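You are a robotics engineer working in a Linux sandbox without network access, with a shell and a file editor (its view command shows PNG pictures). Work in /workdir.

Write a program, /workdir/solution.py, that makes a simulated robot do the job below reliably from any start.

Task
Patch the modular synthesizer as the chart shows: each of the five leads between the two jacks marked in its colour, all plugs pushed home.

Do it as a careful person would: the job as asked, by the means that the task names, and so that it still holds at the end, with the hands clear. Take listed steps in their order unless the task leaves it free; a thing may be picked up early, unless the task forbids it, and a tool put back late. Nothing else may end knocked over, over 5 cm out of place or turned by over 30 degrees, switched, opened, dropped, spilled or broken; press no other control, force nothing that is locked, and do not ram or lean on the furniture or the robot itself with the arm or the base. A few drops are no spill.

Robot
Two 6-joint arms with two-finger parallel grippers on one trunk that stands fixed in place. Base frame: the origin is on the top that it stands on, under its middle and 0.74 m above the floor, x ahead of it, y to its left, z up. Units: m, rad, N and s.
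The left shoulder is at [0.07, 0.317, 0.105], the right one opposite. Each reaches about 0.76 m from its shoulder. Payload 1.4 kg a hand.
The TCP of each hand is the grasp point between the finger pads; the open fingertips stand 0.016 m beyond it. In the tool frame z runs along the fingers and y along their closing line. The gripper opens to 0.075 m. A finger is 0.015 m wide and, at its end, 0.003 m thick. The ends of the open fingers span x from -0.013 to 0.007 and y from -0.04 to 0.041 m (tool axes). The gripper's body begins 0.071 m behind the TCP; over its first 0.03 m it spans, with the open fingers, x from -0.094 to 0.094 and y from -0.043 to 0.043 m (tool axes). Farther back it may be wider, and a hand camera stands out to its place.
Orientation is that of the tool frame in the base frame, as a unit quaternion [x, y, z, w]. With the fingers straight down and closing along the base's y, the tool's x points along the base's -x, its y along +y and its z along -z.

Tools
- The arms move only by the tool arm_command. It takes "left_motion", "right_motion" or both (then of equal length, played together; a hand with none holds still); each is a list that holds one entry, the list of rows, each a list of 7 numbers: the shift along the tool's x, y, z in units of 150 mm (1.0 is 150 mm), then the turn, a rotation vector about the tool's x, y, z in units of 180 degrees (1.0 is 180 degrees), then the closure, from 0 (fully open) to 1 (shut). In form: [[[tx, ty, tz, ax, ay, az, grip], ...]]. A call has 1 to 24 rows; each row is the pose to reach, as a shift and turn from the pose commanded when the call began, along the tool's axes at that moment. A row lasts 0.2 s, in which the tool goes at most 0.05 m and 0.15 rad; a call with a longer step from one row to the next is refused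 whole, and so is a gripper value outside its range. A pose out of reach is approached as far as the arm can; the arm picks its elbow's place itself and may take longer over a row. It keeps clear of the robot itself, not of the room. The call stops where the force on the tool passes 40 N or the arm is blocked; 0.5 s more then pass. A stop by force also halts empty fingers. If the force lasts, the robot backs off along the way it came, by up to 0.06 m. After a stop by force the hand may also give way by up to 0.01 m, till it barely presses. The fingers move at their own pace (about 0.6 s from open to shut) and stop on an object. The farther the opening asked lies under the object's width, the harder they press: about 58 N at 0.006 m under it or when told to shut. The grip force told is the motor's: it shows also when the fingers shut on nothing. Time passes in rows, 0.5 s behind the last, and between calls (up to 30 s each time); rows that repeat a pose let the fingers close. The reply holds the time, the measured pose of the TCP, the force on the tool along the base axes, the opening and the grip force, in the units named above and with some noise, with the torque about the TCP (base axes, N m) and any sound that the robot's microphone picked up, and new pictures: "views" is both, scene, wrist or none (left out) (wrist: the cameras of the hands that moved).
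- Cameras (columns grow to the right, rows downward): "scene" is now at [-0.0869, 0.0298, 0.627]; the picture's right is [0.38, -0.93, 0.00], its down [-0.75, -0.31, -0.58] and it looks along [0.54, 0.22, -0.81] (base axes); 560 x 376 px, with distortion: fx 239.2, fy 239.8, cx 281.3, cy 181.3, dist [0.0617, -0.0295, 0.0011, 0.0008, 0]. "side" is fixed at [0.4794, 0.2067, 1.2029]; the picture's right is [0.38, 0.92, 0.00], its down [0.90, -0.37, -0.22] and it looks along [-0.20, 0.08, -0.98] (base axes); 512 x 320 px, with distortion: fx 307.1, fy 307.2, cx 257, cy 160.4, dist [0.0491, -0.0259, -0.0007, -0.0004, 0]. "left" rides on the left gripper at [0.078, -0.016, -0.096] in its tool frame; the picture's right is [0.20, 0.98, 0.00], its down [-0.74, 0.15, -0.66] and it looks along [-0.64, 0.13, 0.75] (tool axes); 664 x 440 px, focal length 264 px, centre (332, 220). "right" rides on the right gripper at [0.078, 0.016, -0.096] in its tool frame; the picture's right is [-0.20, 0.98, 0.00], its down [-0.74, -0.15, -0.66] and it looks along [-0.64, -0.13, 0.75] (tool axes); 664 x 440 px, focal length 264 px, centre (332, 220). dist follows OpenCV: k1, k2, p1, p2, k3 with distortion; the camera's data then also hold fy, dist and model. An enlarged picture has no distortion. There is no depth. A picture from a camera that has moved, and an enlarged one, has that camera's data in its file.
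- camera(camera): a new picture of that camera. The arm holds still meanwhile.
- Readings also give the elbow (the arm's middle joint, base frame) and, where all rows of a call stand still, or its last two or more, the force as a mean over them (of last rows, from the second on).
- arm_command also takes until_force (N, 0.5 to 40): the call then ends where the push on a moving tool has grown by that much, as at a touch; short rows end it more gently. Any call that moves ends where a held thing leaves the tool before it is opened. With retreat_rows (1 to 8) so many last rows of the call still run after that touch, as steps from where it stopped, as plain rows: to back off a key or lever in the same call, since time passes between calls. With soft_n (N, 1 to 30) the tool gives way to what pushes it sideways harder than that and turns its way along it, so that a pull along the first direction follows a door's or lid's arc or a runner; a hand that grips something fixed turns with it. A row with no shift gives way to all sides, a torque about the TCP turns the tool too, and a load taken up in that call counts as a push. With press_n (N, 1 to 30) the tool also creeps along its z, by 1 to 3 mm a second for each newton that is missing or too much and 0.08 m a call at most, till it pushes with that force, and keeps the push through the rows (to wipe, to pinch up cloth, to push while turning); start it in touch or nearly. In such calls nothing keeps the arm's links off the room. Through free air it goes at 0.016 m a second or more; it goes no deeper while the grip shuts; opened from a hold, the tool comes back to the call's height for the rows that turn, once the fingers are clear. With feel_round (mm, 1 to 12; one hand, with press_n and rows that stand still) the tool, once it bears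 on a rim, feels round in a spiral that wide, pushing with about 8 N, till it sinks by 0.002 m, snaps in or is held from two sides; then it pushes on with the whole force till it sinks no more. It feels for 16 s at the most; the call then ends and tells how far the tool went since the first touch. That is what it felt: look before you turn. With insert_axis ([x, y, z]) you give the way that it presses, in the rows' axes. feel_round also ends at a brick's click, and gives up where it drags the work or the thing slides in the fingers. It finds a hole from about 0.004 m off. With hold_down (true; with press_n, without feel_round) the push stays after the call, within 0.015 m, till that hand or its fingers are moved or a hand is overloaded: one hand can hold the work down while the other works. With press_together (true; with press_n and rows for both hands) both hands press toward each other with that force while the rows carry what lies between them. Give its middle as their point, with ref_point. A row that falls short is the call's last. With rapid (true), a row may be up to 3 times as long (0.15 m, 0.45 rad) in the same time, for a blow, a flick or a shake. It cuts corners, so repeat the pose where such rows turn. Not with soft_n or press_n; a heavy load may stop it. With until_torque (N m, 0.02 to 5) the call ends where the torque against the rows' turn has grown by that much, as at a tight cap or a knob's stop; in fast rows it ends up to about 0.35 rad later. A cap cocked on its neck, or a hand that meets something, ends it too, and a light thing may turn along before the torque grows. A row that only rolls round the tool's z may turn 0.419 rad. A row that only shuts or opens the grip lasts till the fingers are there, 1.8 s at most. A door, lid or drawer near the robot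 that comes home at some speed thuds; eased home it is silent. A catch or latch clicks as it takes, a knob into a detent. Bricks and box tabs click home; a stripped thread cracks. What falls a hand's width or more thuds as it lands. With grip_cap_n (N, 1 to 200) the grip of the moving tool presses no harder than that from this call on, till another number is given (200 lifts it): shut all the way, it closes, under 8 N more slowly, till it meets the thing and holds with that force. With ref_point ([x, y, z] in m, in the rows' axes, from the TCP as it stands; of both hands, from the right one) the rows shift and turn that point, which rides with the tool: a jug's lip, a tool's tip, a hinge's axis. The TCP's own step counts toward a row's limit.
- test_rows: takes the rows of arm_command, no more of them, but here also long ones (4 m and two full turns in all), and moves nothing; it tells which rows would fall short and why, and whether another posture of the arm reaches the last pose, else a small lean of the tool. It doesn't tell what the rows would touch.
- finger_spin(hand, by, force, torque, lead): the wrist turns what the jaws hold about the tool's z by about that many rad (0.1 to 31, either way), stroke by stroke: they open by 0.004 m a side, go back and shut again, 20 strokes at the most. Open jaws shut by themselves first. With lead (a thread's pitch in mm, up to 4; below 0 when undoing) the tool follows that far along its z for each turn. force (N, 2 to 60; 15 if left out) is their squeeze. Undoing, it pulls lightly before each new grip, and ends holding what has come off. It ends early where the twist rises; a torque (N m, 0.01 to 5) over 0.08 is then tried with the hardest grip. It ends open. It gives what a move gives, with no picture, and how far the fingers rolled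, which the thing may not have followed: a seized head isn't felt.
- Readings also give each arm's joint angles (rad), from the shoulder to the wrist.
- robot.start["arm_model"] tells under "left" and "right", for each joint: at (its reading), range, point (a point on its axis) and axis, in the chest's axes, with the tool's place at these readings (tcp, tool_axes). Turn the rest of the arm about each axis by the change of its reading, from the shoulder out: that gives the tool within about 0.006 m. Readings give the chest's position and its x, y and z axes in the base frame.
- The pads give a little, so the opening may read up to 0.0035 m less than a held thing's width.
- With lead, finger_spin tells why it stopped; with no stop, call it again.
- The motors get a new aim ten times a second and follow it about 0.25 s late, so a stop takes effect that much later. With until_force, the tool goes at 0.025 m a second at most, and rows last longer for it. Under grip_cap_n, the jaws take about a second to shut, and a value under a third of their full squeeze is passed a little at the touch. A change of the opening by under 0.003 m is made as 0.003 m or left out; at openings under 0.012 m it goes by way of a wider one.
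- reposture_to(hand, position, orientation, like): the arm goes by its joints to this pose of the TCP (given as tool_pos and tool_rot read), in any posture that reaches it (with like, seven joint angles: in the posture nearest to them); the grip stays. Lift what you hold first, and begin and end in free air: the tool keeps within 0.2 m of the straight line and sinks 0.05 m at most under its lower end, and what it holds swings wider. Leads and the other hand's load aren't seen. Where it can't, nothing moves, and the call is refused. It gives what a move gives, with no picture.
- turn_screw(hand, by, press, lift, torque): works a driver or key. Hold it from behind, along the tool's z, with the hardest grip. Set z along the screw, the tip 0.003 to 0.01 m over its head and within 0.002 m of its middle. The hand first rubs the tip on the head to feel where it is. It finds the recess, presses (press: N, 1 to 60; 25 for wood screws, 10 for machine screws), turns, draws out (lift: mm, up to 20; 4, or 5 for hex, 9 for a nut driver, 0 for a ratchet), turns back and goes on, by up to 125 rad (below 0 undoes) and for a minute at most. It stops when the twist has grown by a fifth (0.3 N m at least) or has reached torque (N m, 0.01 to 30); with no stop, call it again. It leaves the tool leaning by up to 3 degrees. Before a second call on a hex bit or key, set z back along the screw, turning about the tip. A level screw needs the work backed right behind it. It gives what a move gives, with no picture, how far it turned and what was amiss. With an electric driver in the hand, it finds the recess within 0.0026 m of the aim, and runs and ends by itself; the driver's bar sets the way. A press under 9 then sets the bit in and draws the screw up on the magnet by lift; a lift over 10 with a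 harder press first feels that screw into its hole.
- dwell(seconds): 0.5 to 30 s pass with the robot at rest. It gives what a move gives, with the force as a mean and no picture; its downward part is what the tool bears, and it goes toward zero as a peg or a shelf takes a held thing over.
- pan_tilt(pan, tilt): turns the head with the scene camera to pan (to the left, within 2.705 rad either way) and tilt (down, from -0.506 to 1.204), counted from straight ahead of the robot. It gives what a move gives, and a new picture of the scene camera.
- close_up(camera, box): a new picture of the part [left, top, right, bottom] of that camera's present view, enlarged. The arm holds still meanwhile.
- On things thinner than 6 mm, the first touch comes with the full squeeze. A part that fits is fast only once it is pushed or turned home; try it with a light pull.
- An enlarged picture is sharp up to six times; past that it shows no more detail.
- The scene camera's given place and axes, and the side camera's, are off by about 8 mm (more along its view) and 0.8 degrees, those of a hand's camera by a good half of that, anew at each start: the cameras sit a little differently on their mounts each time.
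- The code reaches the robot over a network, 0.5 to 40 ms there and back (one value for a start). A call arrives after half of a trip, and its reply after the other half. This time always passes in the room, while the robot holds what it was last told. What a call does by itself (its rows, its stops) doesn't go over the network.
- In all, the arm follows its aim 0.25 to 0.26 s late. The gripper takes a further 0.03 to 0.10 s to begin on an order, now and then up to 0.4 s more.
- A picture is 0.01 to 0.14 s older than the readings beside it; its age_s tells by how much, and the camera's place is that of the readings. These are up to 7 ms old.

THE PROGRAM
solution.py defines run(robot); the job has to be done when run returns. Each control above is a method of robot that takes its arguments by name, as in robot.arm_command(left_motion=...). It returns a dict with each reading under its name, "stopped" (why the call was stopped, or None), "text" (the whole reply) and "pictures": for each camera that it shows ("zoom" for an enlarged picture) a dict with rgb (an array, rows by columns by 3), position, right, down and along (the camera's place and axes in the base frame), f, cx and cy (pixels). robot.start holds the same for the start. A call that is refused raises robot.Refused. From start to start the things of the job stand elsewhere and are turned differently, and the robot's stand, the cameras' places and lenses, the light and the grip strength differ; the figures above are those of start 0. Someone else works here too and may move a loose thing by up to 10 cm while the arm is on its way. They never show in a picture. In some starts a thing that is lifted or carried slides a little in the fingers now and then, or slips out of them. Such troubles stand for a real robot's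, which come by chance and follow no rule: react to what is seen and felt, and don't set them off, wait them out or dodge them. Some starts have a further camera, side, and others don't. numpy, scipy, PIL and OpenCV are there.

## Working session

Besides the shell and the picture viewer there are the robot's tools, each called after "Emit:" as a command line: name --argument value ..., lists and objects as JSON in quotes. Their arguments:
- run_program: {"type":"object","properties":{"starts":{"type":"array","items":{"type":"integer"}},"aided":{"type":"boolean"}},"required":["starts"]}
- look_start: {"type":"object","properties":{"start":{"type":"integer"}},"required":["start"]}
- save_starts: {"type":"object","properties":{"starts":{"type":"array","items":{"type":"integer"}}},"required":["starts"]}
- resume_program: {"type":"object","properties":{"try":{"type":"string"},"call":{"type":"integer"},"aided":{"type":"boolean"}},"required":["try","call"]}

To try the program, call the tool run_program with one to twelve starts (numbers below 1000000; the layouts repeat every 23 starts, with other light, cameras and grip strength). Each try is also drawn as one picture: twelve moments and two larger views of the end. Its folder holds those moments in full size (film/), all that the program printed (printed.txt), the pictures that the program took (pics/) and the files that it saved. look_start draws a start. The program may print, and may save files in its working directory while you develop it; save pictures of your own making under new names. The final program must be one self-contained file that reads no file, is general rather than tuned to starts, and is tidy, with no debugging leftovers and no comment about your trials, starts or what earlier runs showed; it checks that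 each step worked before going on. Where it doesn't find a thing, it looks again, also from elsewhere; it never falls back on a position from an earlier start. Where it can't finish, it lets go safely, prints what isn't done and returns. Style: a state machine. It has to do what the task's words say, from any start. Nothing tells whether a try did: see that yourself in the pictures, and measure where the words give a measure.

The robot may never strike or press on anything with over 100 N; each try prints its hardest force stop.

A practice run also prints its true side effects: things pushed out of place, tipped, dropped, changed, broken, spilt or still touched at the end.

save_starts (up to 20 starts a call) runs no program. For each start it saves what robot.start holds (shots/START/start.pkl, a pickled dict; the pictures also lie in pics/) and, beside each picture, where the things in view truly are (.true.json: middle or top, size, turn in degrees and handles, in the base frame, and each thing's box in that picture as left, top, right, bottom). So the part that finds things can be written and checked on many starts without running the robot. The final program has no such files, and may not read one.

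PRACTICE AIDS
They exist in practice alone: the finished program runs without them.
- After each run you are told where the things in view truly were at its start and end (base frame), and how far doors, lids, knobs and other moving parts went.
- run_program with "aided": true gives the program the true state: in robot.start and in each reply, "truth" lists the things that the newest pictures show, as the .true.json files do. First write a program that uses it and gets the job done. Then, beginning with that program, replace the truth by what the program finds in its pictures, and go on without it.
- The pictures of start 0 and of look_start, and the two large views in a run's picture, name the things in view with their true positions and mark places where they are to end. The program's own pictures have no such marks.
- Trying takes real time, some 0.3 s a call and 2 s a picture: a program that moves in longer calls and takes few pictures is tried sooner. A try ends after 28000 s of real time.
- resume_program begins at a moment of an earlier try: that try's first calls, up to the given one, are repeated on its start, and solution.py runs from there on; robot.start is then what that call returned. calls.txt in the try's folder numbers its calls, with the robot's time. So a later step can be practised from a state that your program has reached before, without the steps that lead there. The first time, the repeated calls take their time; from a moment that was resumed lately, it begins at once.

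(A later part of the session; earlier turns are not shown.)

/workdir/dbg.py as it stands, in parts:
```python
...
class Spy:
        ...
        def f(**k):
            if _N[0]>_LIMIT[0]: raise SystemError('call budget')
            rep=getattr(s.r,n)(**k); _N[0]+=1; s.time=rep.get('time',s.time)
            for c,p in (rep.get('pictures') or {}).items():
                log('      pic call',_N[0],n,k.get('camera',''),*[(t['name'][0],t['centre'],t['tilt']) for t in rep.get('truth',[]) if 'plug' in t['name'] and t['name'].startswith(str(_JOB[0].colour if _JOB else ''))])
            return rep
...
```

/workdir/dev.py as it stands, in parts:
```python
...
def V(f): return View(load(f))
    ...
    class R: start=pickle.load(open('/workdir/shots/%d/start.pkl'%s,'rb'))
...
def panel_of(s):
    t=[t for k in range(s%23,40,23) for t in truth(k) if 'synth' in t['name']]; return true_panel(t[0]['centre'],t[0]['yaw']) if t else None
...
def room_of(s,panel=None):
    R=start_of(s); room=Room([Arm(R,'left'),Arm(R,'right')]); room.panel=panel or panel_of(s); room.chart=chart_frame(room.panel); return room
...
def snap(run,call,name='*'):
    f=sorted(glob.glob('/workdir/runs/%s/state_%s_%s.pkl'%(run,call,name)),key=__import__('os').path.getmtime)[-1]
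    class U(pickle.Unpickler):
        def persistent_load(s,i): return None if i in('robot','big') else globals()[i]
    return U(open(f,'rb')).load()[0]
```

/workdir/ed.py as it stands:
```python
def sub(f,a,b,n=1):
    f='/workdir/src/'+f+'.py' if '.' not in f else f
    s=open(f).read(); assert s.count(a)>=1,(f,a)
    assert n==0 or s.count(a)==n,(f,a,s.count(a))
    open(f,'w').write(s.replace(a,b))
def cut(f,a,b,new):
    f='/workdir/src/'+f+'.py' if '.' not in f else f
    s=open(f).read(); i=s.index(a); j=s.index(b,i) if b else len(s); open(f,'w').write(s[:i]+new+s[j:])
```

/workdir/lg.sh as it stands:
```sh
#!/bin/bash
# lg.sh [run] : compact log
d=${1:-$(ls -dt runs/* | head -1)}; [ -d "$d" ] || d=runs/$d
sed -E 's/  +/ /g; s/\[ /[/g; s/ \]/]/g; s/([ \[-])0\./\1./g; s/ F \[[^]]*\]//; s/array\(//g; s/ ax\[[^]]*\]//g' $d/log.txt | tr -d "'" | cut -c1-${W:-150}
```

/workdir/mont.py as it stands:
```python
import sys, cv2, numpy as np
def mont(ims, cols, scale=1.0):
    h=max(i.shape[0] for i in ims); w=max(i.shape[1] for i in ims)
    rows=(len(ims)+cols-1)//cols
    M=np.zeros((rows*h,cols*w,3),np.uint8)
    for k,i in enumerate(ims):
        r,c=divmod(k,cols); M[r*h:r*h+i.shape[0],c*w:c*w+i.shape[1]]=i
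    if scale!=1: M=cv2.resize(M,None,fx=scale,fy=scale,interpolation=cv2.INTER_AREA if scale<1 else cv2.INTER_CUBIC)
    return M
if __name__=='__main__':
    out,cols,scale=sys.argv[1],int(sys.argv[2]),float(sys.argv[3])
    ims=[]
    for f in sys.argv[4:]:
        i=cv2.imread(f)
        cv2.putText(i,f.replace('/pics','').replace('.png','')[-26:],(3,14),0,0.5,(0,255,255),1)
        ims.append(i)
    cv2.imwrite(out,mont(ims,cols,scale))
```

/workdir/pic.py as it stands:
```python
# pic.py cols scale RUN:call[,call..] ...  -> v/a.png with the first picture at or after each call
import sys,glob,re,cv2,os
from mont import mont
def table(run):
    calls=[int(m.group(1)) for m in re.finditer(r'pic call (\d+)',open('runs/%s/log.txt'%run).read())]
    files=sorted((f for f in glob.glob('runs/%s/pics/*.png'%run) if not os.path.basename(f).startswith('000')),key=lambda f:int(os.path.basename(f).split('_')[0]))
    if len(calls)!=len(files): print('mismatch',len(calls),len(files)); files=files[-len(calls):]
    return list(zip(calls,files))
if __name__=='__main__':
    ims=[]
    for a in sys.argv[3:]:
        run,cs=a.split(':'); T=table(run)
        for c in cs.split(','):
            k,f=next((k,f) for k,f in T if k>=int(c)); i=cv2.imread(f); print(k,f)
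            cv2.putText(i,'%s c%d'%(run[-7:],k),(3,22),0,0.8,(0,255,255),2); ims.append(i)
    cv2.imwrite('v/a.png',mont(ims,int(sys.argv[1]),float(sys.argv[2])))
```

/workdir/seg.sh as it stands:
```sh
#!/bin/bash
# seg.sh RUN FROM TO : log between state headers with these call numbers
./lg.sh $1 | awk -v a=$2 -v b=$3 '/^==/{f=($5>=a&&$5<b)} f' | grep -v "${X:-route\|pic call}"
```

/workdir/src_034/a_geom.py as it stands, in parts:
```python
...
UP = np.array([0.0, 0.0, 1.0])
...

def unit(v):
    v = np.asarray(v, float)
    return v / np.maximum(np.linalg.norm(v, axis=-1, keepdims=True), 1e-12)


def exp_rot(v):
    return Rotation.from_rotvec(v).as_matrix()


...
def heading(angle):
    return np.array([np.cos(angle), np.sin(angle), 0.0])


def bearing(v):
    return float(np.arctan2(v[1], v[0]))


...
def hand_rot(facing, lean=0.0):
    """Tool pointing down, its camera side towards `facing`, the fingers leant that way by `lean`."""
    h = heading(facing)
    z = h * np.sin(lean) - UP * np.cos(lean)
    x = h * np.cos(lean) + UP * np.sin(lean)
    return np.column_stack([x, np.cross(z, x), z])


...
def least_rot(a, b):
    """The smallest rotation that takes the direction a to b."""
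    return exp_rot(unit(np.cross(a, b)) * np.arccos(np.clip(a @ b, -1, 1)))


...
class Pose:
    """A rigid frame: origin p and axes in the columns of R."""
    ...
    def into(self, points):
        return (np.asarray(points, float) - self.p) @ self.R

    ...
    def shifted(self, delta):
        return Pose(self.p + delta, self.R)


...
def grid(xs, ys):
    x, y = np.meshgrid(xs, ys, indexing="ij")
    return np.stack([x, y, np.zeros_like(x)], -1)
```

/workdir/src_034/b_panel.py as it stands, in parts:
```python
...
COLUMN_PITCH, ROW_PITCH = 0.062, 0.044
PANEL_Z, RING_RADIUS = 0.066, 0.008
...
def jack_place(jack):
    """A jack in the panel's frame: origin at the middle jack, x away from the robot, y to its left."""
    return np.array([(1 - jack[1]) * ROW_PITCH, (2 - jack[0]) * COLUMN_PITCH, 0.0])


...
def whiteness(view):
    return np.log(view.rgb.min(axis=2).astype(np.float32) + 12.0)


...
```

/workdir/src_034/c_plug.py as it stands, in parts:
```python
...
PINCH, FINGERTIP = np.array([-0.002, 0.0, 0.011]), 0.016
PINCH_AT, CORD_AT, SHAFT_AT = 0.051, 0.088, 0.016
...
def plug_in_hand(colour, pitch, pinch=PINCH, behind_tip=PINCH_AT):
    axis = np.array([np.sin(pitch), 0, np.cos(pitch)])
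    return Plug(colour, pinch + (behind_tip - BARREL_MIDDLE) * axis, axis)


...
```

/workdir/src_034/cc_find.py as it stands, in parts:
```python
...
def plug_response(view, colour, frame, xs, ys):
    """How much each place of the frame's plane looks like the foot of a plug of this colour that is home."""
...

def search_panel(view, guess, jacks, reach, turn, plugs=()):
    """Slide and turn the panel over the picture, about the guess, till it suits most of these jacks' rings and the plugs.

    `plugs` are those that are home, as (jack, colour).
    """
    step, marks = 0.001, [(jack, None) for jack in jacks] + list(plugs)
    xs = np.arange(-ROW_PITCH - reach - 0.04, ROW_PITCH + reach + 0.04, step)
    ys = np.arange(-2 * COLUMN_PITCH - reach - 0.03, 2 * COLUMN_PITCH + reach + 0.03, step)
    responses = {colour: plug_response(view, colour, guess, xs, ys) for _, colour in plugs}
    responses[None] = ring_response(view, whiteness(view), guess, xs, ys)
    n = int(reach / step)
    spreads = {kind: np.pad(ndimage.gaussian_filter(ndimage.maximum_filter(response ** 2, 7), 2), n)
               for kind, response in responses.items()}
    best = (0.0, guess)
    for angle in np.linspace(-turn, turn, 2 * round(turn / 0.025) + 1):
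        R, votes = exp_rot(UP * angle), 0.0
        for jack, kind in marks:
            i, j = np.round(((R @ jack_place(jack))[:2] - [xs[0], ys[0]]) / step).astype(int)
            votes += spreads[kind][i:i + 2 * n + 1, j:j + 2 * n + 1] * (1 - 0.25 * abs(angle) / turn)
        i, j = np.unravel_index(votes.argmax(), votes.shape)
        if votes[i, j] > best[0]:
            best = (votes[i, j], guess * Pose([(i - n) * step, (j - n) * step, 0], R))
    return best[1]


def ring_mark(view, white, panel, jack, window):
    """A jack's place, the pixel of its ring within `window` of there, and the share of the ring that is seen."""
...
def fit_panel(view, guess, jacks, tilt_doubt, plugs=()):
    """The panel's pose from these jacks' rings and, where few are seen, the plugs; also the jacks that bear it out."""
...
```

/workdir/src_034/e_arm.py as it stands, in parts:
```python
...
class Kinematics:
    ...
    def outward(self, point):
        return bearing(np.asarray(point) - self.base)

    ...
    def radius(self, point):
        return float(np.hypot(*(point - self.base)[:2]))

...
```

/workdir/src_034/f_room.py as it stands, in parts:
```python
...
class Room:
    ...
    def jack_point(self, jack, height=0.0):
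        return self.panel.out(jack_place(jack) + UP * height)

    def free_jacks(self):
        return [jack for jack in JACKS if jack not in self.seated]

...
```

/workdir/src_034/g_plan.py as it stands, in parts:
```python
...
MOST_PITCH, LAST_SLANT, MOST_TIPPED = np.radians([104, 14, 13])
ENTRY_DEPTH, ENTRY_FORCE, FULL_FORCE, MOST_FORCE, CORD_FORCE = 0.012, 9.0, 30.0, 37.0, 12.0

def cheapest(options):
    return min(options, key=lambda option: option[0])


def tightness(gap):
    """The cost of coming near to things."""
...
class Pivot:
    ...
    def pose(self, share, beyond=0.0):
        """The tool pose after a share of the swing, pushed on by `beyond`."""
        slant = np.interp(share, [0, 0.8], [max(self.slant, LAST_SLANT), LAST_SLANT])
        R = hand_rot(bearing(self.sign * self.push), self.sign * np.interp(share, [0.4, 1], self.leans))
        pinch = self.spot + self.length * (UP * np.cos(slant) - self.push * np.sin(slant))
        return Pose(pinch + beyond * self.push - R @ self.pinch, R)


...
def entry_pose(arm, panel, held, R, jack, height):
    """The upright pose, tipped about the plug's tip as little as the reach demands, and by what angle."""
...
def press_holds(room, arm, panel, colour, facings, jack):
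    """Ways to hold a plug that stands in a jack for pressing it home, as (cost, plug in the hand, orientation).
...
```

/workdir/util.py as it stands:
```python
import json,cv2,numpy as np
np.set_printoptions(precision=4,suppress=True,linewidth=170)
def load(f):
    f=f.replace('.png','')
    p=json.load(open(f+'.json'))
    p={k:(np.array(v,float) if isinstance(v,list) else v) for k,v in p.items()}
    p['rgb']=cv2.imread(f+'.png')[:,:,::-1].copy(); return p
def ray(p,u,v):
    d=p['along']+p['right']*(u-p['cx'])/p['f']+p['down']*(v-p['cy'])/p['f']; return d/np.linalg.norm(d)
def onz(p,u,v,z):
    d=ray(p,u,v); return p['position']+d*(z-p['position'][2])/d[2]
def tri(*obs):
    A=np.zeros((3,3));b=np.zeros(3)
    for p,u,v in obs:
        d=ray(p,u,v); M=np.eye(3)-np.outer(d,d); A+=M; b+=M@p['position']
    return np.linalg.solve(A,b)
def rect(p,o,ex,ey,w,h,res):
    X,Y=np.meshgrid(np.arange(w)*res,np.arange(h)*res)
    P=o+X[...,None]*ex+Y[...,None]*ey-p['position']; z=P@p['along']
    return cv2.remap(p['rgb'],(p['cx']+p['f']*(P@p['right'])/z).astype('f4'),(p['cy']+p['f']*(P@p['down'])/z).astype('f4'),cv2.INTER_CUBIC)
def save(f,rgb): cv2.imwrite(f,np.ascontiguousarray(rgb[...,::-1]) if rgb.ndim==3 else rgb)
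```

```bash
cd /workdir && cat > t40.py <<'EOF'
exec(open('dev.py').read())
import os,re
for run in sorted(os.listdir('runs')):
    if int(run[:3]) not in (27,30,33,34): continue
    s=int(run.split('start')[1])
    fs=sorted(glob.glob('runs/%s/state_*_choose_lead.pkl'%run),key=lambda f:int(f.split('state_')[1].split('_')[0]))
    j=snap(run,fs[0].split('state_')[1].split('_')[0],'choose_lead'); jl=snap(run,fs[min(4,len(fs)-1)].split('state_')[1].split('_')[0],'choose_lead')
    T=panel_of(s); hp=j.head_panel; eye=j.head.lens.pose.p
    d=hp.p-eye; along=hp.p+d*(PANEL_Z-hp.p[2])/d[2]
    print(run,'raw',((hp.p-T.p)*1e3).round(0),'along',((along-T.p)*1e3).round(0)[:2],'yaw %.1f'%np.degrees(bearing(T.R.T@hp.R[:,0])),'hand later',((jl.room.panel.p-T.p)*1e3).round(0)[:2])
EOF
python3 t40.py
```

```text
027_start0 raw [ 6.  5. -1.] along [5. 5.] yaw 0.1 hand later [2. 0.]
027_start2 raw [-2. -1.  6.] along [1. 0.] yaw -0.0 hand later [2. 1.]
027_start3 raw [ 3.  0. -2.] along [ 2. -1.] yaw -0.5 hand later [-1. -8.]
027_start5 raw [ 3. -8. -7.] along [ -0. -11.] yaw -0.5 hand later [ 2. -1.]
030_start1 raw [ 1. -5. -2.] along [ 0. -6.] yaw 0.2 hand later [-1. -1.]Traceback (most recent call last):
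  File "/workdir/t40.py", line 10, in <module>
    print(run,'raw',((hp.p-T.p)*1e3).round(0),'along',((along-T.p)*1e3).round(0)[:2],'yaw %.1f'%np.degrees(bearing(T.R.T@hp.R[:,0])),'hand later',((jl.room.panel.p-T.p)*1e3).round(0)[:2])
                           ^^^
AttributeError: 'NoneType' object has no attribute 'p'
```

```bash
cd /workdir && sed -i 's/T=panel_of(s); hp/T=panel_of(s)\n    if T is None: print(run,"no truth"); continue\n    hp/' t40.py && python3 t40.py; grep -h synth runs/030_start10/*.txt | head -3; ls runs/030_start10 | grep -v state_
```

```text
027_start0 raw [ 6.  5. -1.] along [5. 5.] yaw 0.1 hand later [2. 0.]
027_start2 raw [-2. -1.  6.] along [1. 0.] yaw -0.0 hand later [2. 1.]
027_start3 raw [ 3.  0. -2.] along [ 2. -1.] yaw -0.5 hand later [-1. -8.]
027_start5 raw [ 3. -8. -7.] along [ -0. -11.] yaw -0.5 hand later [ 2. -1.]
030_start1 raw [ 1. -5. -2.] along [ 0. -6.] yaw 0.2 hand later [-1. -1.]
030_start10 no truth
030_start11 raw [  5.   8. -11.] along [-1.  3.] yaw 0.3 hand later [3. 7.]
030_start4 raw [ 1. -3.  4.] along [ 3. -1.] yaw -0.2 hand later [ 1. -3.]
030_start6 raw [-4. -2. -2.] along [-5. -3.] yaw 0.5 hand later [-0. -2.]
030_start7 raw [11. -2. -6.] along [ 8. -4.] yaw -1.1 hand later [-0. -4.]
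030_start8 raw [-2.  8.  4.] along [ 1. 10.] yaw 0.3 hand later [  7. -14.]
030_start9 raw [  4.   4. -12.] along [-2. -1.] yaw -0.1 hand later [-1.  1.]
033_start10 no truth
033_start13 raw [10. -4. -3.] along [ 8. -6.] yaw -0.5 hand later [ 1. -2.]
033_start14 raw [  7. -11.   1.] along [  8. -10.] yaw -0.4 hand later [ 9. -2.]
033_start19 raw [ 3.  7. -6.] along [-0.  5.] yaw -0.1 hand later [-1. -3.]
033_start4 raw [ 1. -3.  4.] along [ 3. -1.] yaw -0.2 hand later [-2.  6.]
033_start8 raw [-2.  8.  5.] along [ 1. 10.] yaw 0.3 hand later [ 1. -4.]
034_start23 raw [ 4. -5. -5.] along [ 2. -8.] yaw 0.3 hand later [ 0. -3.]
034_start24 raw [-10.  11.  10.] along [-4. 16.] yaw 0.4 hand later [ 1. -3.]
034_start25 raw [-16.   2.   6.] along [-12.   5.] yaw 0.5 hand later [ 2. -2.]
034_start26 raw [ 5. 14.  9.] along [10. 17.] yaw -0.2 hand later [-0. -7.]
034_start28 raw [-24.  -2.  19.] along [-15.   7.] yaw 0.5 hand later [-42.   5.]
034_start29 raw [ 8. -0. -5.] along [ 5. -3.] yaw 0.3 hand later [ 2. -2.]
034_start30 raw [13. 10.  2.] along [14. 10.] yaw -0.9 hand later [ 2. -0.]
034_start32 raw [-1. -1.  1.] along [-0. -1.] yaw 0.4 hand later [3. 2.]
calls.txt
film
film.png
log.txt
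pics
printed.txt
solution.py
```

```bash
cd /workdir && python3 - <<'EOF'
exec(open('ed.py').read())
sub('cc_find',"""    best = (0.0, guess)
    for angle""","""    best, likely = (0.0, guess), 1 - 0.12 * np.clip(np.linalg.norm(grid(*[np.arange(-n, n + 1) * step] * 2), axis=2) / 0.015 - 1, 0, 1)
    for angle""")
sub('cc_find',"""            votes += spreads[kind][i:i + 2 * n + 1, j:j + 2 * n + 1] * (1 - 0.25 * abs(angle) / turn)
""","""            votes += spreads[kind][i:i + 2 * n + 1, j:j + 2 * n + 1]
        votes *= likely * (1 - 0.25 * abs(angle) / turn)
""")
EOF
cat > t41.py <<'EOF'
exec(open('dev.py').read())
import re,os
from pic import table
from multiprocessing import Pool
def one(a):
    run,call,name,f=a
    j=snap(run,call,name); room=j.room; v=V(f)
    plugs=[(k,room.seated[k]) for k in j.home]; jacks=room.free_jacks()
    g=search_panel(v,room.panel,jacks,0.025,0.15,plugs); p,s=fit_panel(v,g,jacks,0.1,plugs)
    J=jack_place(j.jack); e=lambda q:(p.into(q.out(J))-J)[:2]*1e3
    out='%s %4d %-8s home%d n%d off %s'%(run[-2:],call,name,len(plugs),len(s),e(room.panel).round(0))
    rng=np.random.default_rng(call)
    for k in range(2):
        d=heading(rng.uniform(0,7))*rng.uniform(0.03,0.1)*k
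        t=time.process_time()
        g=search_panel(v,room.panel.shifted(d),jacks,0.11,0.15,plugs); p1,s1=fit_panel(v,g,jacks,0.1,plugs); t=time.process_time()-t
        out+=' | n%d %s %s'%(len(s1),e(p1).round(0),'BAD%d'%k if np.linalg.norm(e(p1))>5 else '')
    return out+' cpu%.1f'%t
jobs=[]
for run in sys.argv[1:]:
    T=table(run)
    for f in sorted(glob.glob('runs/%s/state_*'%run),key=lambda f:int(f.split('state_')[1].split('_')[0])):
        call,name=f.split('state_')[1][:-4].split('_',1); call=int(call)
        if name in('revisit','take_aim'):
            pic=next(p for k,p in T if k>call and p.endswith('left.png'))
            jobs.append((run,call,name,pic))
with Pool(2) as P: print('\n'.join(P.map(one,jobs)))
EOF
time python3 t41.py $(ls runs | grep '^034\|^033') > v/t41.txt; wc -l v/t41.txt; grep -c BAD0 v/t41.txt; grep -c BAD1 v/t41.txt; grep BAD0 v/t41.txt | head -40;  grep BAD1 v/t41.txt | grep -v BAD0 | head -30
```

```text
161 v/t41.txt
7
19
14  293 take_aim home2 n5 off [15. -0.] | n10 [44. -0.] BAD0 | n10 [44. -0.] BAD1 cpu0.9
28  179 take_aim home1 n5 off [ 0. -5.] | n5 [ 44. -62.] BAD0 | n7 [44.  0.] BAD1 cpu0.5
28  834 take_aim home0 n6 off [6. 9.] | n8 [44. 62.] BAD0 | n8 [44. 62.] BAD1 cpu0.3
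28  909 take_aim home0 n7 off [ 4. 10.] | n8 [44. 62.] BAD0 | n5 [-0. 62.] BAD1 cpu0.3
28 1636 take_aim home0 n4 off [-1. -6.] | n7 [44. 62.] BAD0 | n5 [ 44. -62.] BAD1 cpu0.2
28 1727 take_aim home1 n3 off [-3. 19.] | n5 [ 44. -62.] BAD0 | n5 [ 44. -62.] BAD1 cpu0.5
28 2035 take_aim home4 n2 off [ -9. -11.] | n4 [88. 62.] BAD0 | n4 [88. 62.] BAD1 cpu1.3
10   56 take_aim home0 n10 off [-4. -3.] | n10 [0. 0.]  | n10 [ -0. -62.] BAD1 cpu0.3
13   74 take_aim home0 n10 off [ 3. -9.] | n10 [0. 0.]  | n10 [  0. -62.] BAD1 cpu0.3
19   69 take_aim home0 n8 off [ 6. 14.] | n8 [0. 0.]  | n7 [ 0. 62.] BAD1 cpu0.3
t4   55 take_aim home0 n8 off [13. -9.] | n8 [0. 0.]  | n8 [  0. -62.] BAD1 cpu0.3
t8   51 take_aim home0 n12 off [-9. 21.] | n12 [0. 0.]  | n10 [ 0. 62.] BAD1 cpu0.3
t8  263 take_aim home2 n3 off [-16.   1.] | n3 [ 0. -0.]  | n3 [  0. -62.] BAD1 cpu0.7
25   52 take_aim home0 n8 off [-14.  -1.] | n8 [0. 0.]  | n8 [ -0. -62.] BAD1 cpu0.3
25  625 take_aim home5 n5 off [ 5. -4.] | n5 [-0.  0.]  | n4 [44.  0.] BAD1 cpu1.5
28   82 take_aim home0 n8 off [15. -1.] | n8 [0. 0.]  | n10 [44.  0.] BAD1 cpu0.3
28  238 revisit  home1 n4 off [ 0. -5.] | n4 [ 0. -0.]  | n5 [ 44. 124.] BAD1 cpu0.5
30   71 take_aim home0 n10 off [ 7. 17.] | n10 [0. 0.]  | n10 [  0. -62.] BAD1 cpu0.3
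32   52 take_aim home0 n9 off [ 0. -1.] | n9 [0. 0.]  | n9 [  0. -62.] BAD1 cpu0.4
real	4m42.653s
user	8m39.357s
sys	0m30.983s
```

```bash
cd /workdir && W=200 ./seg.sh 033_start14 285 330 | head -50; python3 pic.py 2 1 033_start14:295 034_start28:84; grep -o "off \[[^]]*\]" v/t41.txt | tr -d 'of[]' | awk '{x=$1<0?-$1:$1; y=$2<0?-$2:$2; if(x>14||y>18) print}' | tr '\n' ';'
```

```text
== take_aim purple call 293 t305
 held purple [-.0031 -.0004 .0141] dir7 pitch3 s0.97 tip [.0001 -. .0615]
 panel [.2084 .2757 .07] [1.7 -1.2 -1.5] 10
== align purple call 295 t305
 l t306.6 p [.158 .214 .139] z [.07 -. -1.] f161 err [.2 .3 -1.1] o .0126 59.5
 l t307.3 p [.158 .215 .137] z [.09 . -1.] f160 err [.7 .3 -.4] o .0126 59.1
 l t308.0 p [.158 .215 .134] z [.08 . -1.] f160 err [1.1 .2 .2] o .0126 58.5
 panel [.2083 .2767 .069] [1.8 -.9 -1.8] 10
 tip [.8 -1.1 6.9] tilt [.3 .1] k0.0
 l t309.0 p [.157 .216 .133] z [.07 -. -1.] f160 err [.4 .3 -.1] o .0126 58.7
 panel [.2076 .2771 .0688] [1.7 -.9 -1.5] 10
 tip [-.5 -.3 5.3] tilt [-.1 -.2] k0.0
== enter purple call 301 t309
 l t311.1 p [.157 .216 .119] z [.09 -.01 -1.] f160 err [-.6 . 3.3] o .0126 59.1
 tip [-.3 -.6 -8.5] tilt [.6 -.4] k0.0
 l t312.2 p [.156 .217 .115] z [.07 -. -1.] f160 err [-.7 -2.3 8.] o .0126 58.4
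 l t313.3 p [.156 .217 .115] z [.07 . -1.] f160 err [-.9 .2 -1.] o .0126 58.7
 panel [.2077 .2766 .0691] [1.8 -.9 -1.6] 9
 tip [-1.5 .5 -12.5] tilt [-.3 -.1] k0.0
== check purple call 305 t313
 l t314.5 p [.156 .217 .115] z [.07 -. -1.] f160 err [-.8 .3 -1.] o .0256 .0
 panel [.2078 .2766 .0692] [1.8 -1. -1.6] 9
 standing (3, 2) rise .0177 s0.97
== regrip purple call 307 t314
 l t316.0 p [.161 .215 .117] z [.03 .03 -1.] f160 err [. .8 -1.7] o .0256 .1
 l t316.7 p [.161 .215 .118] z [.02 .03 -1.] f160 err [.6 .9 -2.1] o .0256 .0
 l t318.0 p [.161 .214 .118] z [.02 .03 -1.] f160 err [.9 .4 -2.] o .0124 59.3
== press purple call 311 t318
 l t319.4 p [.162 .215 .114] z [.02 .03 -1.] f160 err [-3.5 1.2 6.8] o .0124 59.3
 l t320.1 p [.162 .214 .114] z [.02 .03 -1.] f160 err [-3.5 .8 10.1] o .0124 59.2
 l t321.0 p [.162 .215 .113] z [.02 .03 -1.] f160 err [-5.6 1.2 14.9] o .0124 58.4
 l t321.9 p [.162 .215 .112] z [.01 .03 -1.] f160 err [-8.5 1.5 17.8] o .0124 58.5
 l t322.9 p [.162 .215 .106] z [.01 .04 -1.] f160 err [-10.8 1.3 19.2] o .0124 58.8
 l t323.8 p [.162 .215 .101] z [.01 .04 -1.] f160 err [-10.5 .6 18.9] o .0124 58.9 heard: snap
 l t324.7 p [.161 .215 .099] z [.01 .04 -1.] f160 err [-10.4 .4 23.] o .0124 59.2
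 l t326.8 p [.16 .215 .102] z [.01 .03 -1.] f160 err [-1. .4 -2.2] o .0124 59.0
== check purple call 319 t327
 l t327.8 p [.161 .214 .103] z [.02 .03 -1.] f160 err [-.3 -. -1.1] o .0265 .1
 panel [.2071 .2763 .0687] [1.6 -.8 -1.9] 9
 standing (3, 2) rise .0010 s0.99
== withdraw purple call 321 t328
== lift_clear purple call 321 t328
 l T t328.8 p [.162 .214 .122] z [.02 .03 -1.] f160 err [.1 -.4 -2.2] o .0265 .0
 l T t329.5 p [.162 .213 .143] z [.02 .03 -1.] f160 err [.1 -.8 -.9] o .0265 .0
 l T t330.4 p [.162 .215 .163] z [.14 -.06 -.99] f160 err [.8 .4 -1.] o .0265 .1
 l T t331.2 p [.162 .215 .184] z [.23 -.12 -.97] f161 err [1. .4 -.2] o .0265 .0
 l T t331.9 p [.162 .214 .203] z [.3 -.18 -.94] f161 err [.9 -.4 -.9] o .0265 .2
== choose_lead purple call 327 t332
== search purple call 327 t332
 loose [purple [.2998 .0227 .0197] dir-71 pitch145 s0.98]
295 runs/033_start14/pics/332_left.png
84 runs/034_start28/pics/101_left.png
 -18.   6.;  25. -11.; 15. -0.; -18.   4.;  26. -14.; 15.  2.; -17.  -3.;  19. -12.; -3. 21.; -22. -15.; -2. 19.; -9. 21.; -16.   1.; -22.   4.;  22. -10.; 16.  8.; -16.  18.; 15. -1.; -3. 19.; 16. -2.; 18.  3.;
```

View /workdir/v/a.png

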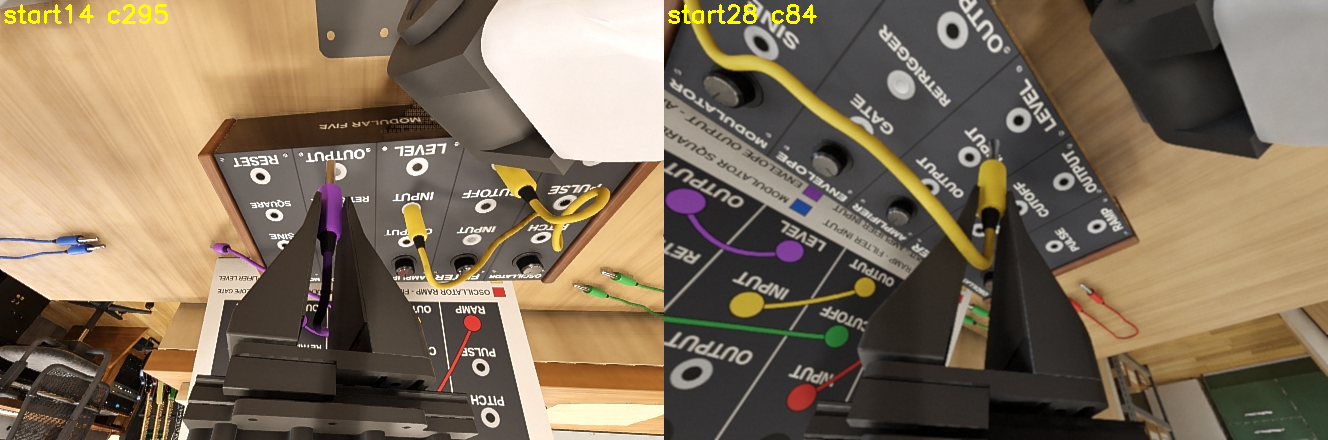

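```bash
cd /workdir && cp src_034/cc_find.py src/cc_find.py && cat > t42.py <<'EOF'
exec(open('dev.py').read())
import re,os
rows=[]
for run in sorted(os.listdir('runs')):
    if run[:3] not in('033','034') or run=='034_start28': continue
    s=int(run.split('start')[1]); T=panel_of(s)
    if T is None: continue
    for f in sorted(glob.glob('runs/%s/state_*_enter.pkl'%run),key=lambda f:int(f.split('state_')[1].split('_')[0])):
        call=f.split('state_')[1].split('_')[0]; j=snap(run,call,'enter')
        J=jack_place(j.jack); L=least_rot(j.panel.R[:,2],UP); hand=j.left.pose
        r=[s,int(call)]
        for h in (0,0.1,0.15,0.2,0.25,0.3):
            c=j.panel.out(J)+UP*h
            r+=list((c+L@(j.panel.out(J)-c)-T.out(J))[:2]*1e3)
        r+=list((j.panel.out(J)-j.room.panel.out(J))[:2]*1e3)
        c=j.panel.out(J)+UP*0.2
        r+=list((c+L@(j.panel.out(J)-c)-j.room.panel.out(J))[:2]*1e3)
        rows.append(r)
A=np.array(rows); print(len(A)); print('rms',np.sqrt((A[:,2:]**2).mean(0)).round(1)); print('max',np.abs(A[:,2:]).max(0).round(0))
for s in np.unique(A[:,0]): B=A[A[:,0]==s]; print(int(s),'mean',B[:,2:].mean(0).round(0),'sd',B[:,2:].std(0).round(0))
EOF
python3 t42.py
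```

```text
122
rms [4.3 5.8 3.9 4.2 4.3 3.9 5.1 4.1 6.2 4.6 7.3 5.4 9.  6.4 8.2 5.5]
max [11. 15.  9. 13. 11. 13. 13. 13. 16. 13. 18. 14. 26. 21. 26. 16.]
4 mean [-3. -1.  2.  2.  4.  4.  7.  5.  9.  7. 11.  8. -2. -2.  7.  4.] sd [4. 6. 3. 6. 3. 6. 3. 6. 4. 6. 5. 7. 8. 7. 7. 5.]
8 mean [ 4. -4.  5. -4.  6. -4.  7. -4.  8. -4.  8. -3. -1. -4.  2. -3.] sd [ 3.  3.  2.  3.  2.  3.  2.  3.  2.  3.  2.  3. 13.  5. 12.  5.]
13 mean [ 4. -1.  3. -2.  3. -3.  3. -4.  2. -5.  2. -5. -1.  2. -3. -1.] sd [ 5.  3.  4.  2.  4.  2.  4.  2.  4.  2.  3.  2. 13.  6. 11.  4.]
14 mean [ 2.  2.  2. -0.  2. -2.  2. -3.  2. -4.  2. -5. -4.  3. -4. -2.] sd [ 6.  3.  4.  2.  3.  2.  2.  2.  1.  2.  1.  3. 12.  5. 10.  4.]
19 mean [-0. -8. -2. -2. -3.  0. -4.  3. -4.  6. -5.  8.  2. -3. -1.  7.] sd [ 6.  7.  3.  4.  2.  3.  1.  2.  1.  1.  2.  2. 10.  9.  6.  6.]
23 mean [ 1. -3.  1. -2.  1. -1.  2. -1.  2. -1.  2. -0. -0. -1. -0.  1.] sd [2. 2. 2. 2. 2. 2. 2. 3. 2. 3. 2. 3. 8. 3. 8. 3.]
24 mean [ 2. -4.  2. -2.  2. -1.  1.  1.  1.  2.  1.  3.  2. -3.  2.  2.] sd [3. 3. 2. 2. 1. 2. 1. 2. 1. 3. 1. 3. 4. 5. 3. 5.]
25 mean [ 1. -3.  3. -1.  4. -0.  5.  1.  6.  1.  7.  2.  0. -2.  5.  2.] sd [1. 1. 1. 1. 1. 1. 1. 1. 1. 1. 2. 1. 6. 2. 6. 2.]
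26 mean [ 1. -8. -0. -6. -1. -5. -2. -4. -3. -2. -3. -1.  1. -2. -2.  2.] sd [3. 5. 2. 4. 1. 4. 1. 4. 1. 4. 1. 4. 2. 8. 3. 7.]
29 mean [-0. -2.  4. -2.  7. -1.  9. -1. 12. -1. 14. -0. -4. -3.  5. -1.] sd [3. 6. 2. 5. 2. 5. 2. 5. 2. 4. 2. 4. 5. 7. 4. 5.]
30 mean [ 1. -2.  1. -1.  1. -1.  1. -0.  1.  0.  1.  1. -0. -2. -0. -0.] sd [3. 2. 2. 1. 1. 1. 1. 1. 1. 1. 1. 1. 8. 4. 6. 4.]
32 mean [ 1.  2.  4.  1.  5.  1.  7.  0.  8. -0. 10. -1. -2.  0.  5. -2.] sd [1. 3. 1. 3. 1. 3. 1. 3. 1. 3. 1. 3. 3. 4. 2. 3.]
```

```bash
cd /workdir && python3 - <<'EOF'
exec(open('ed.py').read())
cut('cc_find','def search_panel','    step, marks','''def search_panel(view, guess, jacks, reach, turn, plugs=(), about=np.zeros(3)):
    """Slide the panel over the picture and turn it `about` a place of its own, till it suits these jacks' rings and the plugs.

    `plugs` are those that are home, as (jack, colour).
    """
''')
sub('cc_find',"""    xs = np.arange(-ROW_PITCH - reach - 0.04, ROW_PITCH + reach + 0.04, step)
    ys = np.arange(-2 * COLUMN_PITCH - reach - 0.03, 2 * COLUMN_PITCH + reach + 0.03, step)
""","""    margin = reach + 0.01 + turn * (0.14 + np.linalg.norm(about))
    xs, ys = (np.arange(-half - margin, half + margin, step) for half in (ROW_PITCH, 2 * COLUMN_PITCH))
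""")
sub('cc_find',"""        R, votes = exp_rot(UP * angle), 0.0
        for jack, kind in marks:
            i, j = np.round(((R @ jack_place(jack))[:2] - [xs[0], ys[0]]) / step).astype(int)
""","""        turned, votes = Pose(about - exp_rot(UP * angle) @ about, exp_rot(UP * angle)), 0.0
        for jack, kind in marks:
            i, j = np.round((turned.out(jack_place(jack))[:2] - [xs[0], ys[0]]) / step).astype(int)
""")
sub('cc_find',"guess * Pose([(i - n) * step, (j - n) * step, 0], R))","guess * turned.shifted([(i - n) * step, (j - n) * step, 0]))")
open('src/cc_find.py','a').write('''

def panel_near(view, guess, place, jacks, plugs=(), tilt_doubt=0.1):
    """The panel in a hand's picture, and the jacks that bear it out; round a `place` it lies close to the guess.

    As all rows and columns look alike, the neighbouring ones are tried too, by the rings and plugs in view.
    """
    about, white, options = guess.into(place) * [1, 1, 0], whiteness(view), []
    found = search_panel(view, guess, jacks, COLUMN_PITCH / 2, 0.15, plugs, about)
    panel, seen = fit_panel(view, found, jacks, tilt_doubt, plugs)
    rings = [jack for jack in product(range(-1, 6), range(-1, 4)) if seen and ring_mark(view, white, panel, jack, 0.002)]
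    for columns, rows in product((-1, 0, 1), repeat=2):
        moved = panel.shifted(panel.R @ [-rows * ROW_PITCH, -columns * COLUMN_PITCH, 0])
        support = sum((column - columns, row - rows) in jacks for column, row in rings)
        support += sum(3 * plug_response(view, colour, moved, *jack_place(jack)[:2, None]).item() for jack, colour in plugs)
        options.append((np.sum((guess.into(moved.out(about)) - about)[:2] ** 2) / (ROW_PITCH / 2) ** 2 - support, moved))
    moved = cheapest(options)[1]
    return (panel, seen) if np.allclose(moved.p, panel.p) else fit_panel(view, moved, jacks, tilt_doubt, plugs)
''')
sub('g_plan','''def cheapest(options):
    return min(options, key=lambda option: option[0])


''','')
sub('a_geom','''def unit(v):''','''def cheapest(options):
    return min(options, key=lambda option: option[0])


def unit(v):''')
EOF
cat > t41.py <<'EOF'
exec(open('dev.py').read())
import re,os
from pic import table
from multiprocessing import Pool
def one(a):
    run,call,name,f=a
    j=snap(run,call,name); room=j.room; v=V(f); T=panel_of(int(run.split('start')[1]))
    if T is None: return 'none'
    plugs=[(k,room.seated[k]) for k in j.home]; jacks=room.free_jacks()
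    J=jack_place(j.jack)
    out='%s %4d %-8s home%d'%(run[-2:],call,name,len(plugs))
    rng=np.random.default_rng(call)
    for k in range(2):
        d=heading(rng.uniform(0,7))*0.028*k
        t=time.process_time()
        p,s=panel_near(v,T.shifted(d),j.left.pose.p,jacks,plugs); t=time.process_time()-t
        e=(p.out(J)-T.out(J))[:2]*1e3
        out+=' | n%d %s %s'%(len(s),e.round(0),'BAD%d'%k if np.linalg.norm(e)>22 or not s else '')
    return out+' cpu%.1f'%t
jobs=[]
for run in sys.argv[1:]:
    T=table(run)
    for f in sorted(glob.glob('runs/%s/state_*'%run),key=lambda f:int(f.split('state_')[1].split('_')[0])):
        call,name=f.split('state_')[1][:-4].split('_',1); call=int(call)
        if name in('revisit','take_aim') and (run!='034_start28' or call<100):
            pic=next(p for k,p in T if k>call and p.endswith('left.png'))
            jobs.append((run,call,name,pic))
with Pool(2) as P: print('\n'.join(P.map(one,jobs)))
EOF
time python3 t41.py $(ls runs | grep '^034\|^033') > v/t41.txt; wc -l v/t41.txt; grep -c BAD0 v/t41.txt; grep -c BAD1 v/t41.txt; grep BAD v/t41.txt | head -40; grep '^28' v/t41.txt; tail -3 v/t41.txt
```

```text
150 v/t41.txt
0
5
14   71 take_aim home0 | n9 [11. -2.]  | n7 [-33.  -1.] BAD1 cpu0.3
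14 1016 take_aim home5 | n4 [11. -9.]  | n2 [-33.  -8.] BAD1 cpu0.8
t4   55 take_aim home0 | n8 [-12.   5.]  | n5 [31.  9.] BAD1 cpu0.4
t4  614 take_aim home5 | n3 [-10.  12.]  | n2 [34. 17.] BAD1 cpu0.8
26  655 take_aim home5 | n3 [-2. -1.]  | n3 [42. -2.] BAD1 cpu0.9
28   82 take_aim home0 | n10 [ 4. -2.]  | n10 [ 4. -2.]  cpu0.3
32 1053 take_aim home6 | n4 [2. 4.]  | n4 [2. 4.]  cpu1.0
32 1152 take_aim home7 | n3 [ 3. -1.]  | n3 [ 3. -1.]  cpu1.0
32 1324 take_aim home8 | n5 [6. 1.]  | n5 [6. 1.]  cpu1.1
real	2m4.107s
user	4m0.122s
sys	0m1.832s
```

```bash
cd /workdir && cat t38.py t39.py; python3 t38.py purple runs/034_start23 runs/034_start24 runs/033_start14 runs/034_start25 runs/034_start26 runs/034_start29 runs/034_start30 runs/034_start32 runs/033_start4 runs/033_start8 runs/033_start13 runs/033_start19 | tail -3
```

```text
import re,glob,sys,cv2,numpy as np
from pic import table
from mont import mont
col=sys.argv[1]; ims=[]
for d in sys.argv[2:]:
    run=d.split('/')[-1]
    L=open(d+'/log.txt').read().split('\n== ')
    ws=[k for k,b in enumerate(L) if b.startswith('withdraw '+col)]
    if len(ws)<2: continue
    k=ws[1]; call=int(L[k].split()[3])
    st=[b for b in L[:k] if 'stance' in b][-1]; pv=[b for b in L[:k] if '  pivot' in b][-1]
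    print(run[4:],re.findall(r'stance (.*)',st)[0],re.findall(r"pivot \(array\(\[(.*?)\]\), 'push', (-?\d+).*?strain (\S+ w-?\d+)",pv)[0])
    c,f=next((c,f) for c,f in table(run) if c>call and f.endswith('zoom.png')); i=cv2.imread(f)[60:330,60:480].copy()
    cv2.putText(i,'%s c%d'%(run[9:],c),(3,22),0,0.8,(0,255,255),2); ims.append(i)
cv2.imwrite('v/a.png',mont(ims,4,1.0))
exec(open('dev.py').read())
import re
for col in ('yellow','purple','red'):
  print(col)
  for d in sys.argv[1:]:
    run=d.split('/')[-1]
    L=open(d+'/log.txt').read().split('\n== ')
    ws=[k for k,b in enumerate(L) if b.startswith('withdraw '+col)]
    if len(ws)<2: continue
    b=[b for b in L[:ws[1]] if b.startswith('take_aim '+col)][-1]; j=snap(run,int(b.split()[3]),'take_aim')
    c=j.cord; to=bearing(c.end-c.pose.p); f=bearing(c.pose.R[:,0])
    print('  ',run[9:],j.jack,'to %d facing %d w %d exit %d bulk %d'%tuple(np.degrees([to,f,c.winding,wrap(to+c.winding),wrap(to+c.winding/2)])))
start8 (2, 2) r0.116 pitch1 0.74 115 ('0.149, 0.179, 0.033', '5', '0.000 w137')
start13 (2, 2) r0.129 pitch4 0.53 110 ('0.155, 0.137, 0.033', '-5', '0.000 w145')
start19 (2, 2) r0.135 pitch3 0.35 69 ('0.141, 0.093, 0.034', '-3', '0.000 w140')
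```

View /workdir/v/a.png

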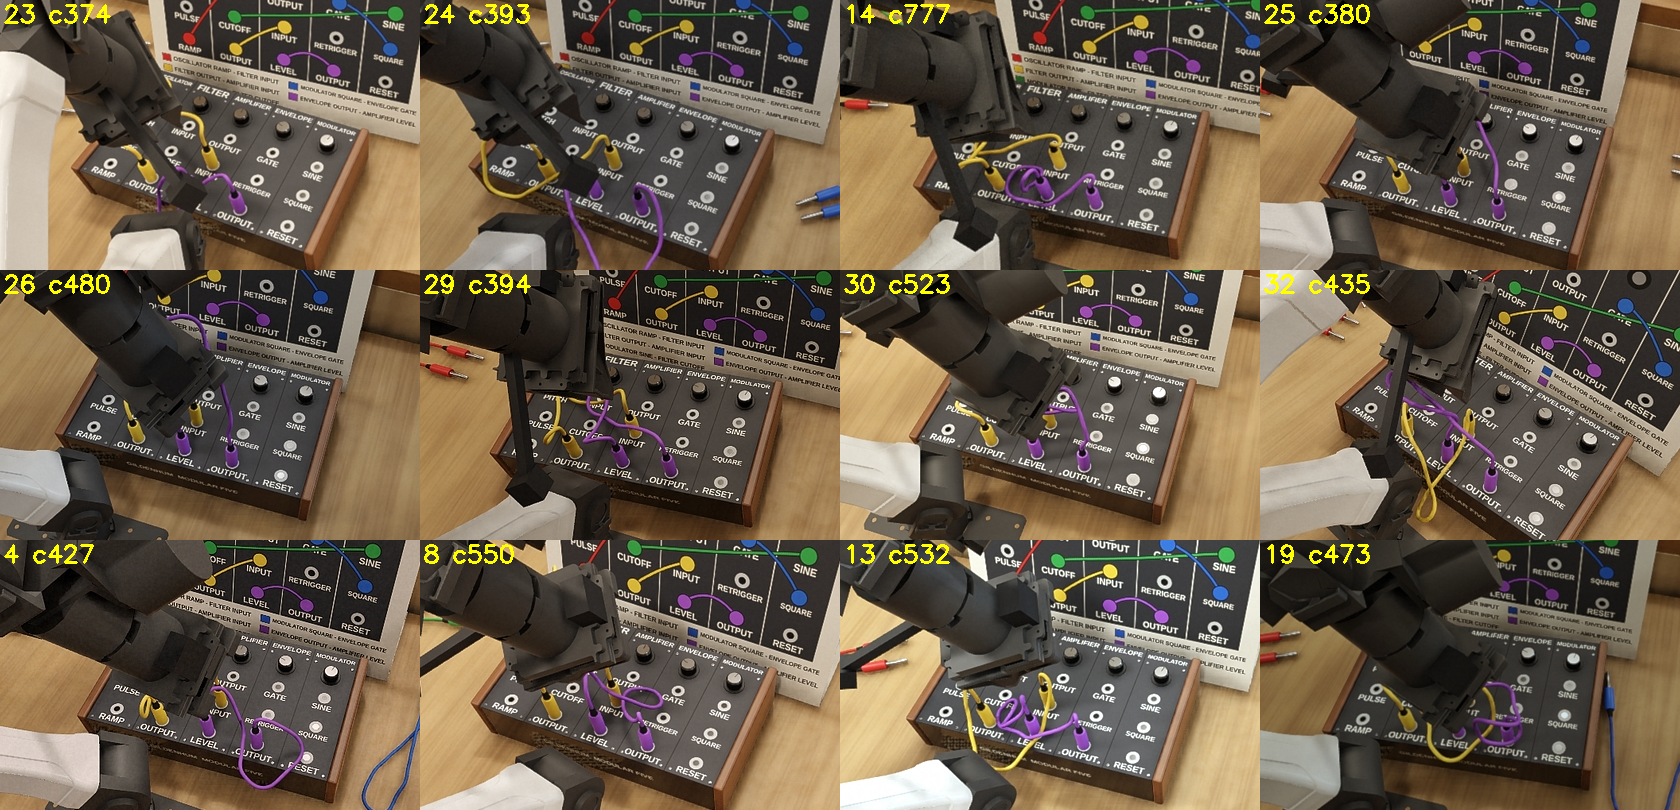

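```bash
cd /workdir && python3 t39.py runs/034_start{23,24,25,26,29,30,32} runs/033_start{14,4,8,13,19,10} | head -28; cat > t43.py <<'EOF'
exec(open('dev.py').read())
for s in range(23):
    T=panel_of(s)
    if T is None: continue
    room=room_of(s); arm=room.arms[0]; arm2=room.arms[1]; out='%2d'%s
    room.arms=[arm]
    for jack in ((1,2),(2,2),(3,2)):
        r=arm.kin.radius(room.jack_point(jack)); o=arm.kin.outward(room.jack_point(jack))
        wanted=np.radians(np.interp(r,[0.09,0.145],[0,7])); held=plug_in_hand('purple',wanted,PINCH,PINCH_AT)
        ok=''
        for rel in np.arange(75,286,15):
            R=hand_rot(o+np.radians(rel),-wanted)
            (above,tipped),(entered,bent)=(entry_pose(arm,T,held,R,jack,h) for h in (0.004,-ENTRY_DEPTH))
            good=max(tipped,bent)<MOST_TIPPED and press_holds(room,arm,T,'purple',[o+np.radians(rel)],jack)
            c=3*tipped+8*bent+(cheapest(good)[0] if good else 0)
            ok+=str(min(int(c*3),9)) if good else '.'
        out+='  %s r%.3f o%4d %s'%(jack,r,np.degrees(o),ok)
    print(out)
EOF
python3 t43.py
```

```text
yellow
   23 (1, 2) to -60 facing 160 w 217 exit 156 bulk 48
   24 (1, 2) to -62 facing 141 w 210 exit 148 bulk 42
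   25 (1, 2) to -56 facing 105 w 158 exit 102 bulk 22
   26 (1, 2) to -54 facing 105 w 163 exit 109 bulk 27
   29 (1, 2) to -49 facing -126 w 278 exit -130 bulk 89
   30 (1, 2) to -52 facing -175 w 240 exit -171 bulk 67
   32 (1, 2) to -52 facing 136 w 182 exit 130 bulk 38
   14 (1, 2) to -54 facing -128 w 282 exit -132 bulk 86
   4 (1, 2) to -43 facing -158 w -117 exit -161 bulk -102
   8 (1, 2) to -59 facing 139 w 194 exit 135 bulk 38
   13 (1, 2) to -61 facing 138 w 196 exit 135 bulk 36
   19 (1, 2) to -54 facing -169 w 248 exit -166 bulk 69
   10 (1, 2) to -46 facing -160 w 250 exit -155 bulk 78
purple
   23 (2, 2) to -98 facing -132 w -37 exit -135 bulk -117
   24 (2, 2) to -98 facing -125 w -15 exit -113 bulk -106
   25 (2, 2) to -91 facing 74 w 170 exit 78 bulk -6
   26 (2, 2) to -88 facing 60 w 151 exit 63 bulk -12
   29 (2, 2) to -85 facing -169 w -88 exit -173 bulk -129
   30 (2, 2) to -89 facing 74 w 166 exit 77 bulk -5
   32 (2, 2) to -90 facing -162 w 289 exit -160 bulk 54
   14 (2, 2) to -94 facing -163 w -65 exit -159 bulk -126
   4 (2, 2) to -83 facing 81 w 168 exit 85 bulk 1
   8 (2, 2) to -97 facing 114 w 202 exit 104 bulk 3
   13 (2, 2) to -98 facing 109 w 209 exit 111 bulk 6
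   19 (2, 2) to -81 facing 68 w 137 exit 56 bulk -12
   10 (2, 2) to -85 facing 90 w 179 exit 93 bulk 4
 0  (1, 2) r0.129 o  39 200000000000002  (2, 2) r0.100 o  11 ..21113110012..  (3, 2) r0.105 o -23 ..10112100001..
 1  (1, 2) r0.122 o  21 210000000000012  (2, 2) r0.110 o  -9 .2101111000012.  (3, 2) r0.130 o -37 100000000000001
 2  (1, 2) r0.113 o -16 .2101111000012.  (2, 2) r0.143 o -41 100000000000001  (3, 2) r0.189 o -55 000000000000000
 3  (1, 2) r0.119 o -15 310001100000013  (2, 2) r0.150 o -39 000000000000000  (3, 2) r0.197 o -52 000000000000000
 4  (1, 2) r0.104 o  -6 ..10112100001..  (2, 2) r0.130 o -34 100000000000001  (3, 2) r0.174 o -50 000000000000000
 5  (1, 2) r0.122 o  28 210000000000012  (2, 2) r0.105 o  -2 ..10112100001..  (3, 2) r0.123 o -32 210000000000012
 6  (1, 2) r0.102 o  24 ..11113100011..  (2, 2) r0.099 o -11 ..21113110012..  (3, 2) r0.130 o -38 100000000000001
 7  (1, 2) r0.101 o -22 ..21113110012..  (2, 2) r0.136 o -47 100000000000001  (3, 2) r0.186 o -60 000000000000000
 8  (1, 2) r0.137 o  32 100000000000001  (2, 2) r0.118 o   6 .1000110000001.  (3, 2) r0.129 o -22 200000000000002
 9  (1, 2) r0.107 o  20 ..10112100001..  (2, 2) r0.107 o -13 .2101121000012.  (3, 2) r0.139 o -38 100000000000001
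11  (1, 2) r0.103 o  16 ..10113100001..  (2, 2) r0.110 o -16 .2101111000012.  (3, 2) r0.146 o -39 100000000000001
12  (1, 2) r0.114 o  -8 .1001111000001.  (2, 2) r0.136 o -35 100000000000001  (3, 2) r0.178 o -52 000000000000000
13  (1, 2) r0.124 o  16 210000000000012  (2, 2) r0.123 o -12 210000000000012  (3, 2) r0.150 o -36 000000000000000
14  (1, 2) r0.097 o  22 ...122411001...  (2, 2) r0.096 o -14 ...122411001...  (3, 2) r0.130 o -41 200000000000001
15  (1, 2) r0.123 o  15 210000000000012  (2, 2) r0.122 o -13 210000000000012  (3, 2) r0.150 o -36 000000000000000
16  (1, 2) r0.114 o  15 .1001111000001.  (2, 2) r0.114 o -15 .1001111000001.  (3, 2) r0.144 o -40 100000000000001
17  (1, 2) r0.141 o  41 100000000000001  (2, 2) r0.106 o  17 ..10112100001..  (3, 2) r0.101 o -17 ..21113110012..
19  (1, 2) r0.103 o -20 ..10113100001..  (2, 2) r0.141 o -44 100000000000001  (3, 2) r0.191 o -56 000000000000000
20  (1, 2) r0.095 o -13 ...122421011...  (2, 2) r0.128 o -40 210000000000012  (3, 2) r0.177 o -55 000000000000000
22  (1, 2) r0.120 o -14 310000100000013  (2, 2) r0.148 o -38 100000000000001  (3, 2) r0.192 o -53 000000000000000
```

```bash
cd /workdir && python3 - <<'EOF'
import cv2,glob
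from pic import table
from mont import mont
ims=[]
for run in '034_start23 034_start24 034_start32 033_start13 033_start19 033_start4'.split():
    c,f=[(c,f) for c,f in table(run) if f.endswith('zoom.png')][-1]
    i=cv2.imread(f); cv2.putText(i,'%s c%d'%(run[9:],c),(3,22),0,0.8,(0,255,255),2); ims.append(i)
cv2.imwrite('v/a.png',mont(ims,3,1.0))
EOF
python3 t38.py yellow runs/034_start{23,24,25,26,29,30,32} runs/033_start{14,4,8,13,19} >/dev/null; cp v/a.png v/b.png; python3 - <<'EOF'
import cv2,glob
from pic import table
from mont import mont
ims=[]
for run in '034_start23 034_start24 034_start32 033_start13 033_start19 033_start4'.split():
    c,f=[(c,f) for c,f in table(run) if f.endswith('zoom.png')][-1]
    i=cv2.imread(f); cv2.putText(i,'%s c%d'%(run[9:],c),(3,22),0,0.8,(0,255,255),2); ims.append(i)
cv2.imwrite('v/a.png',mont(ims,3,1.0))
EOF
```

```text
(no output)
```

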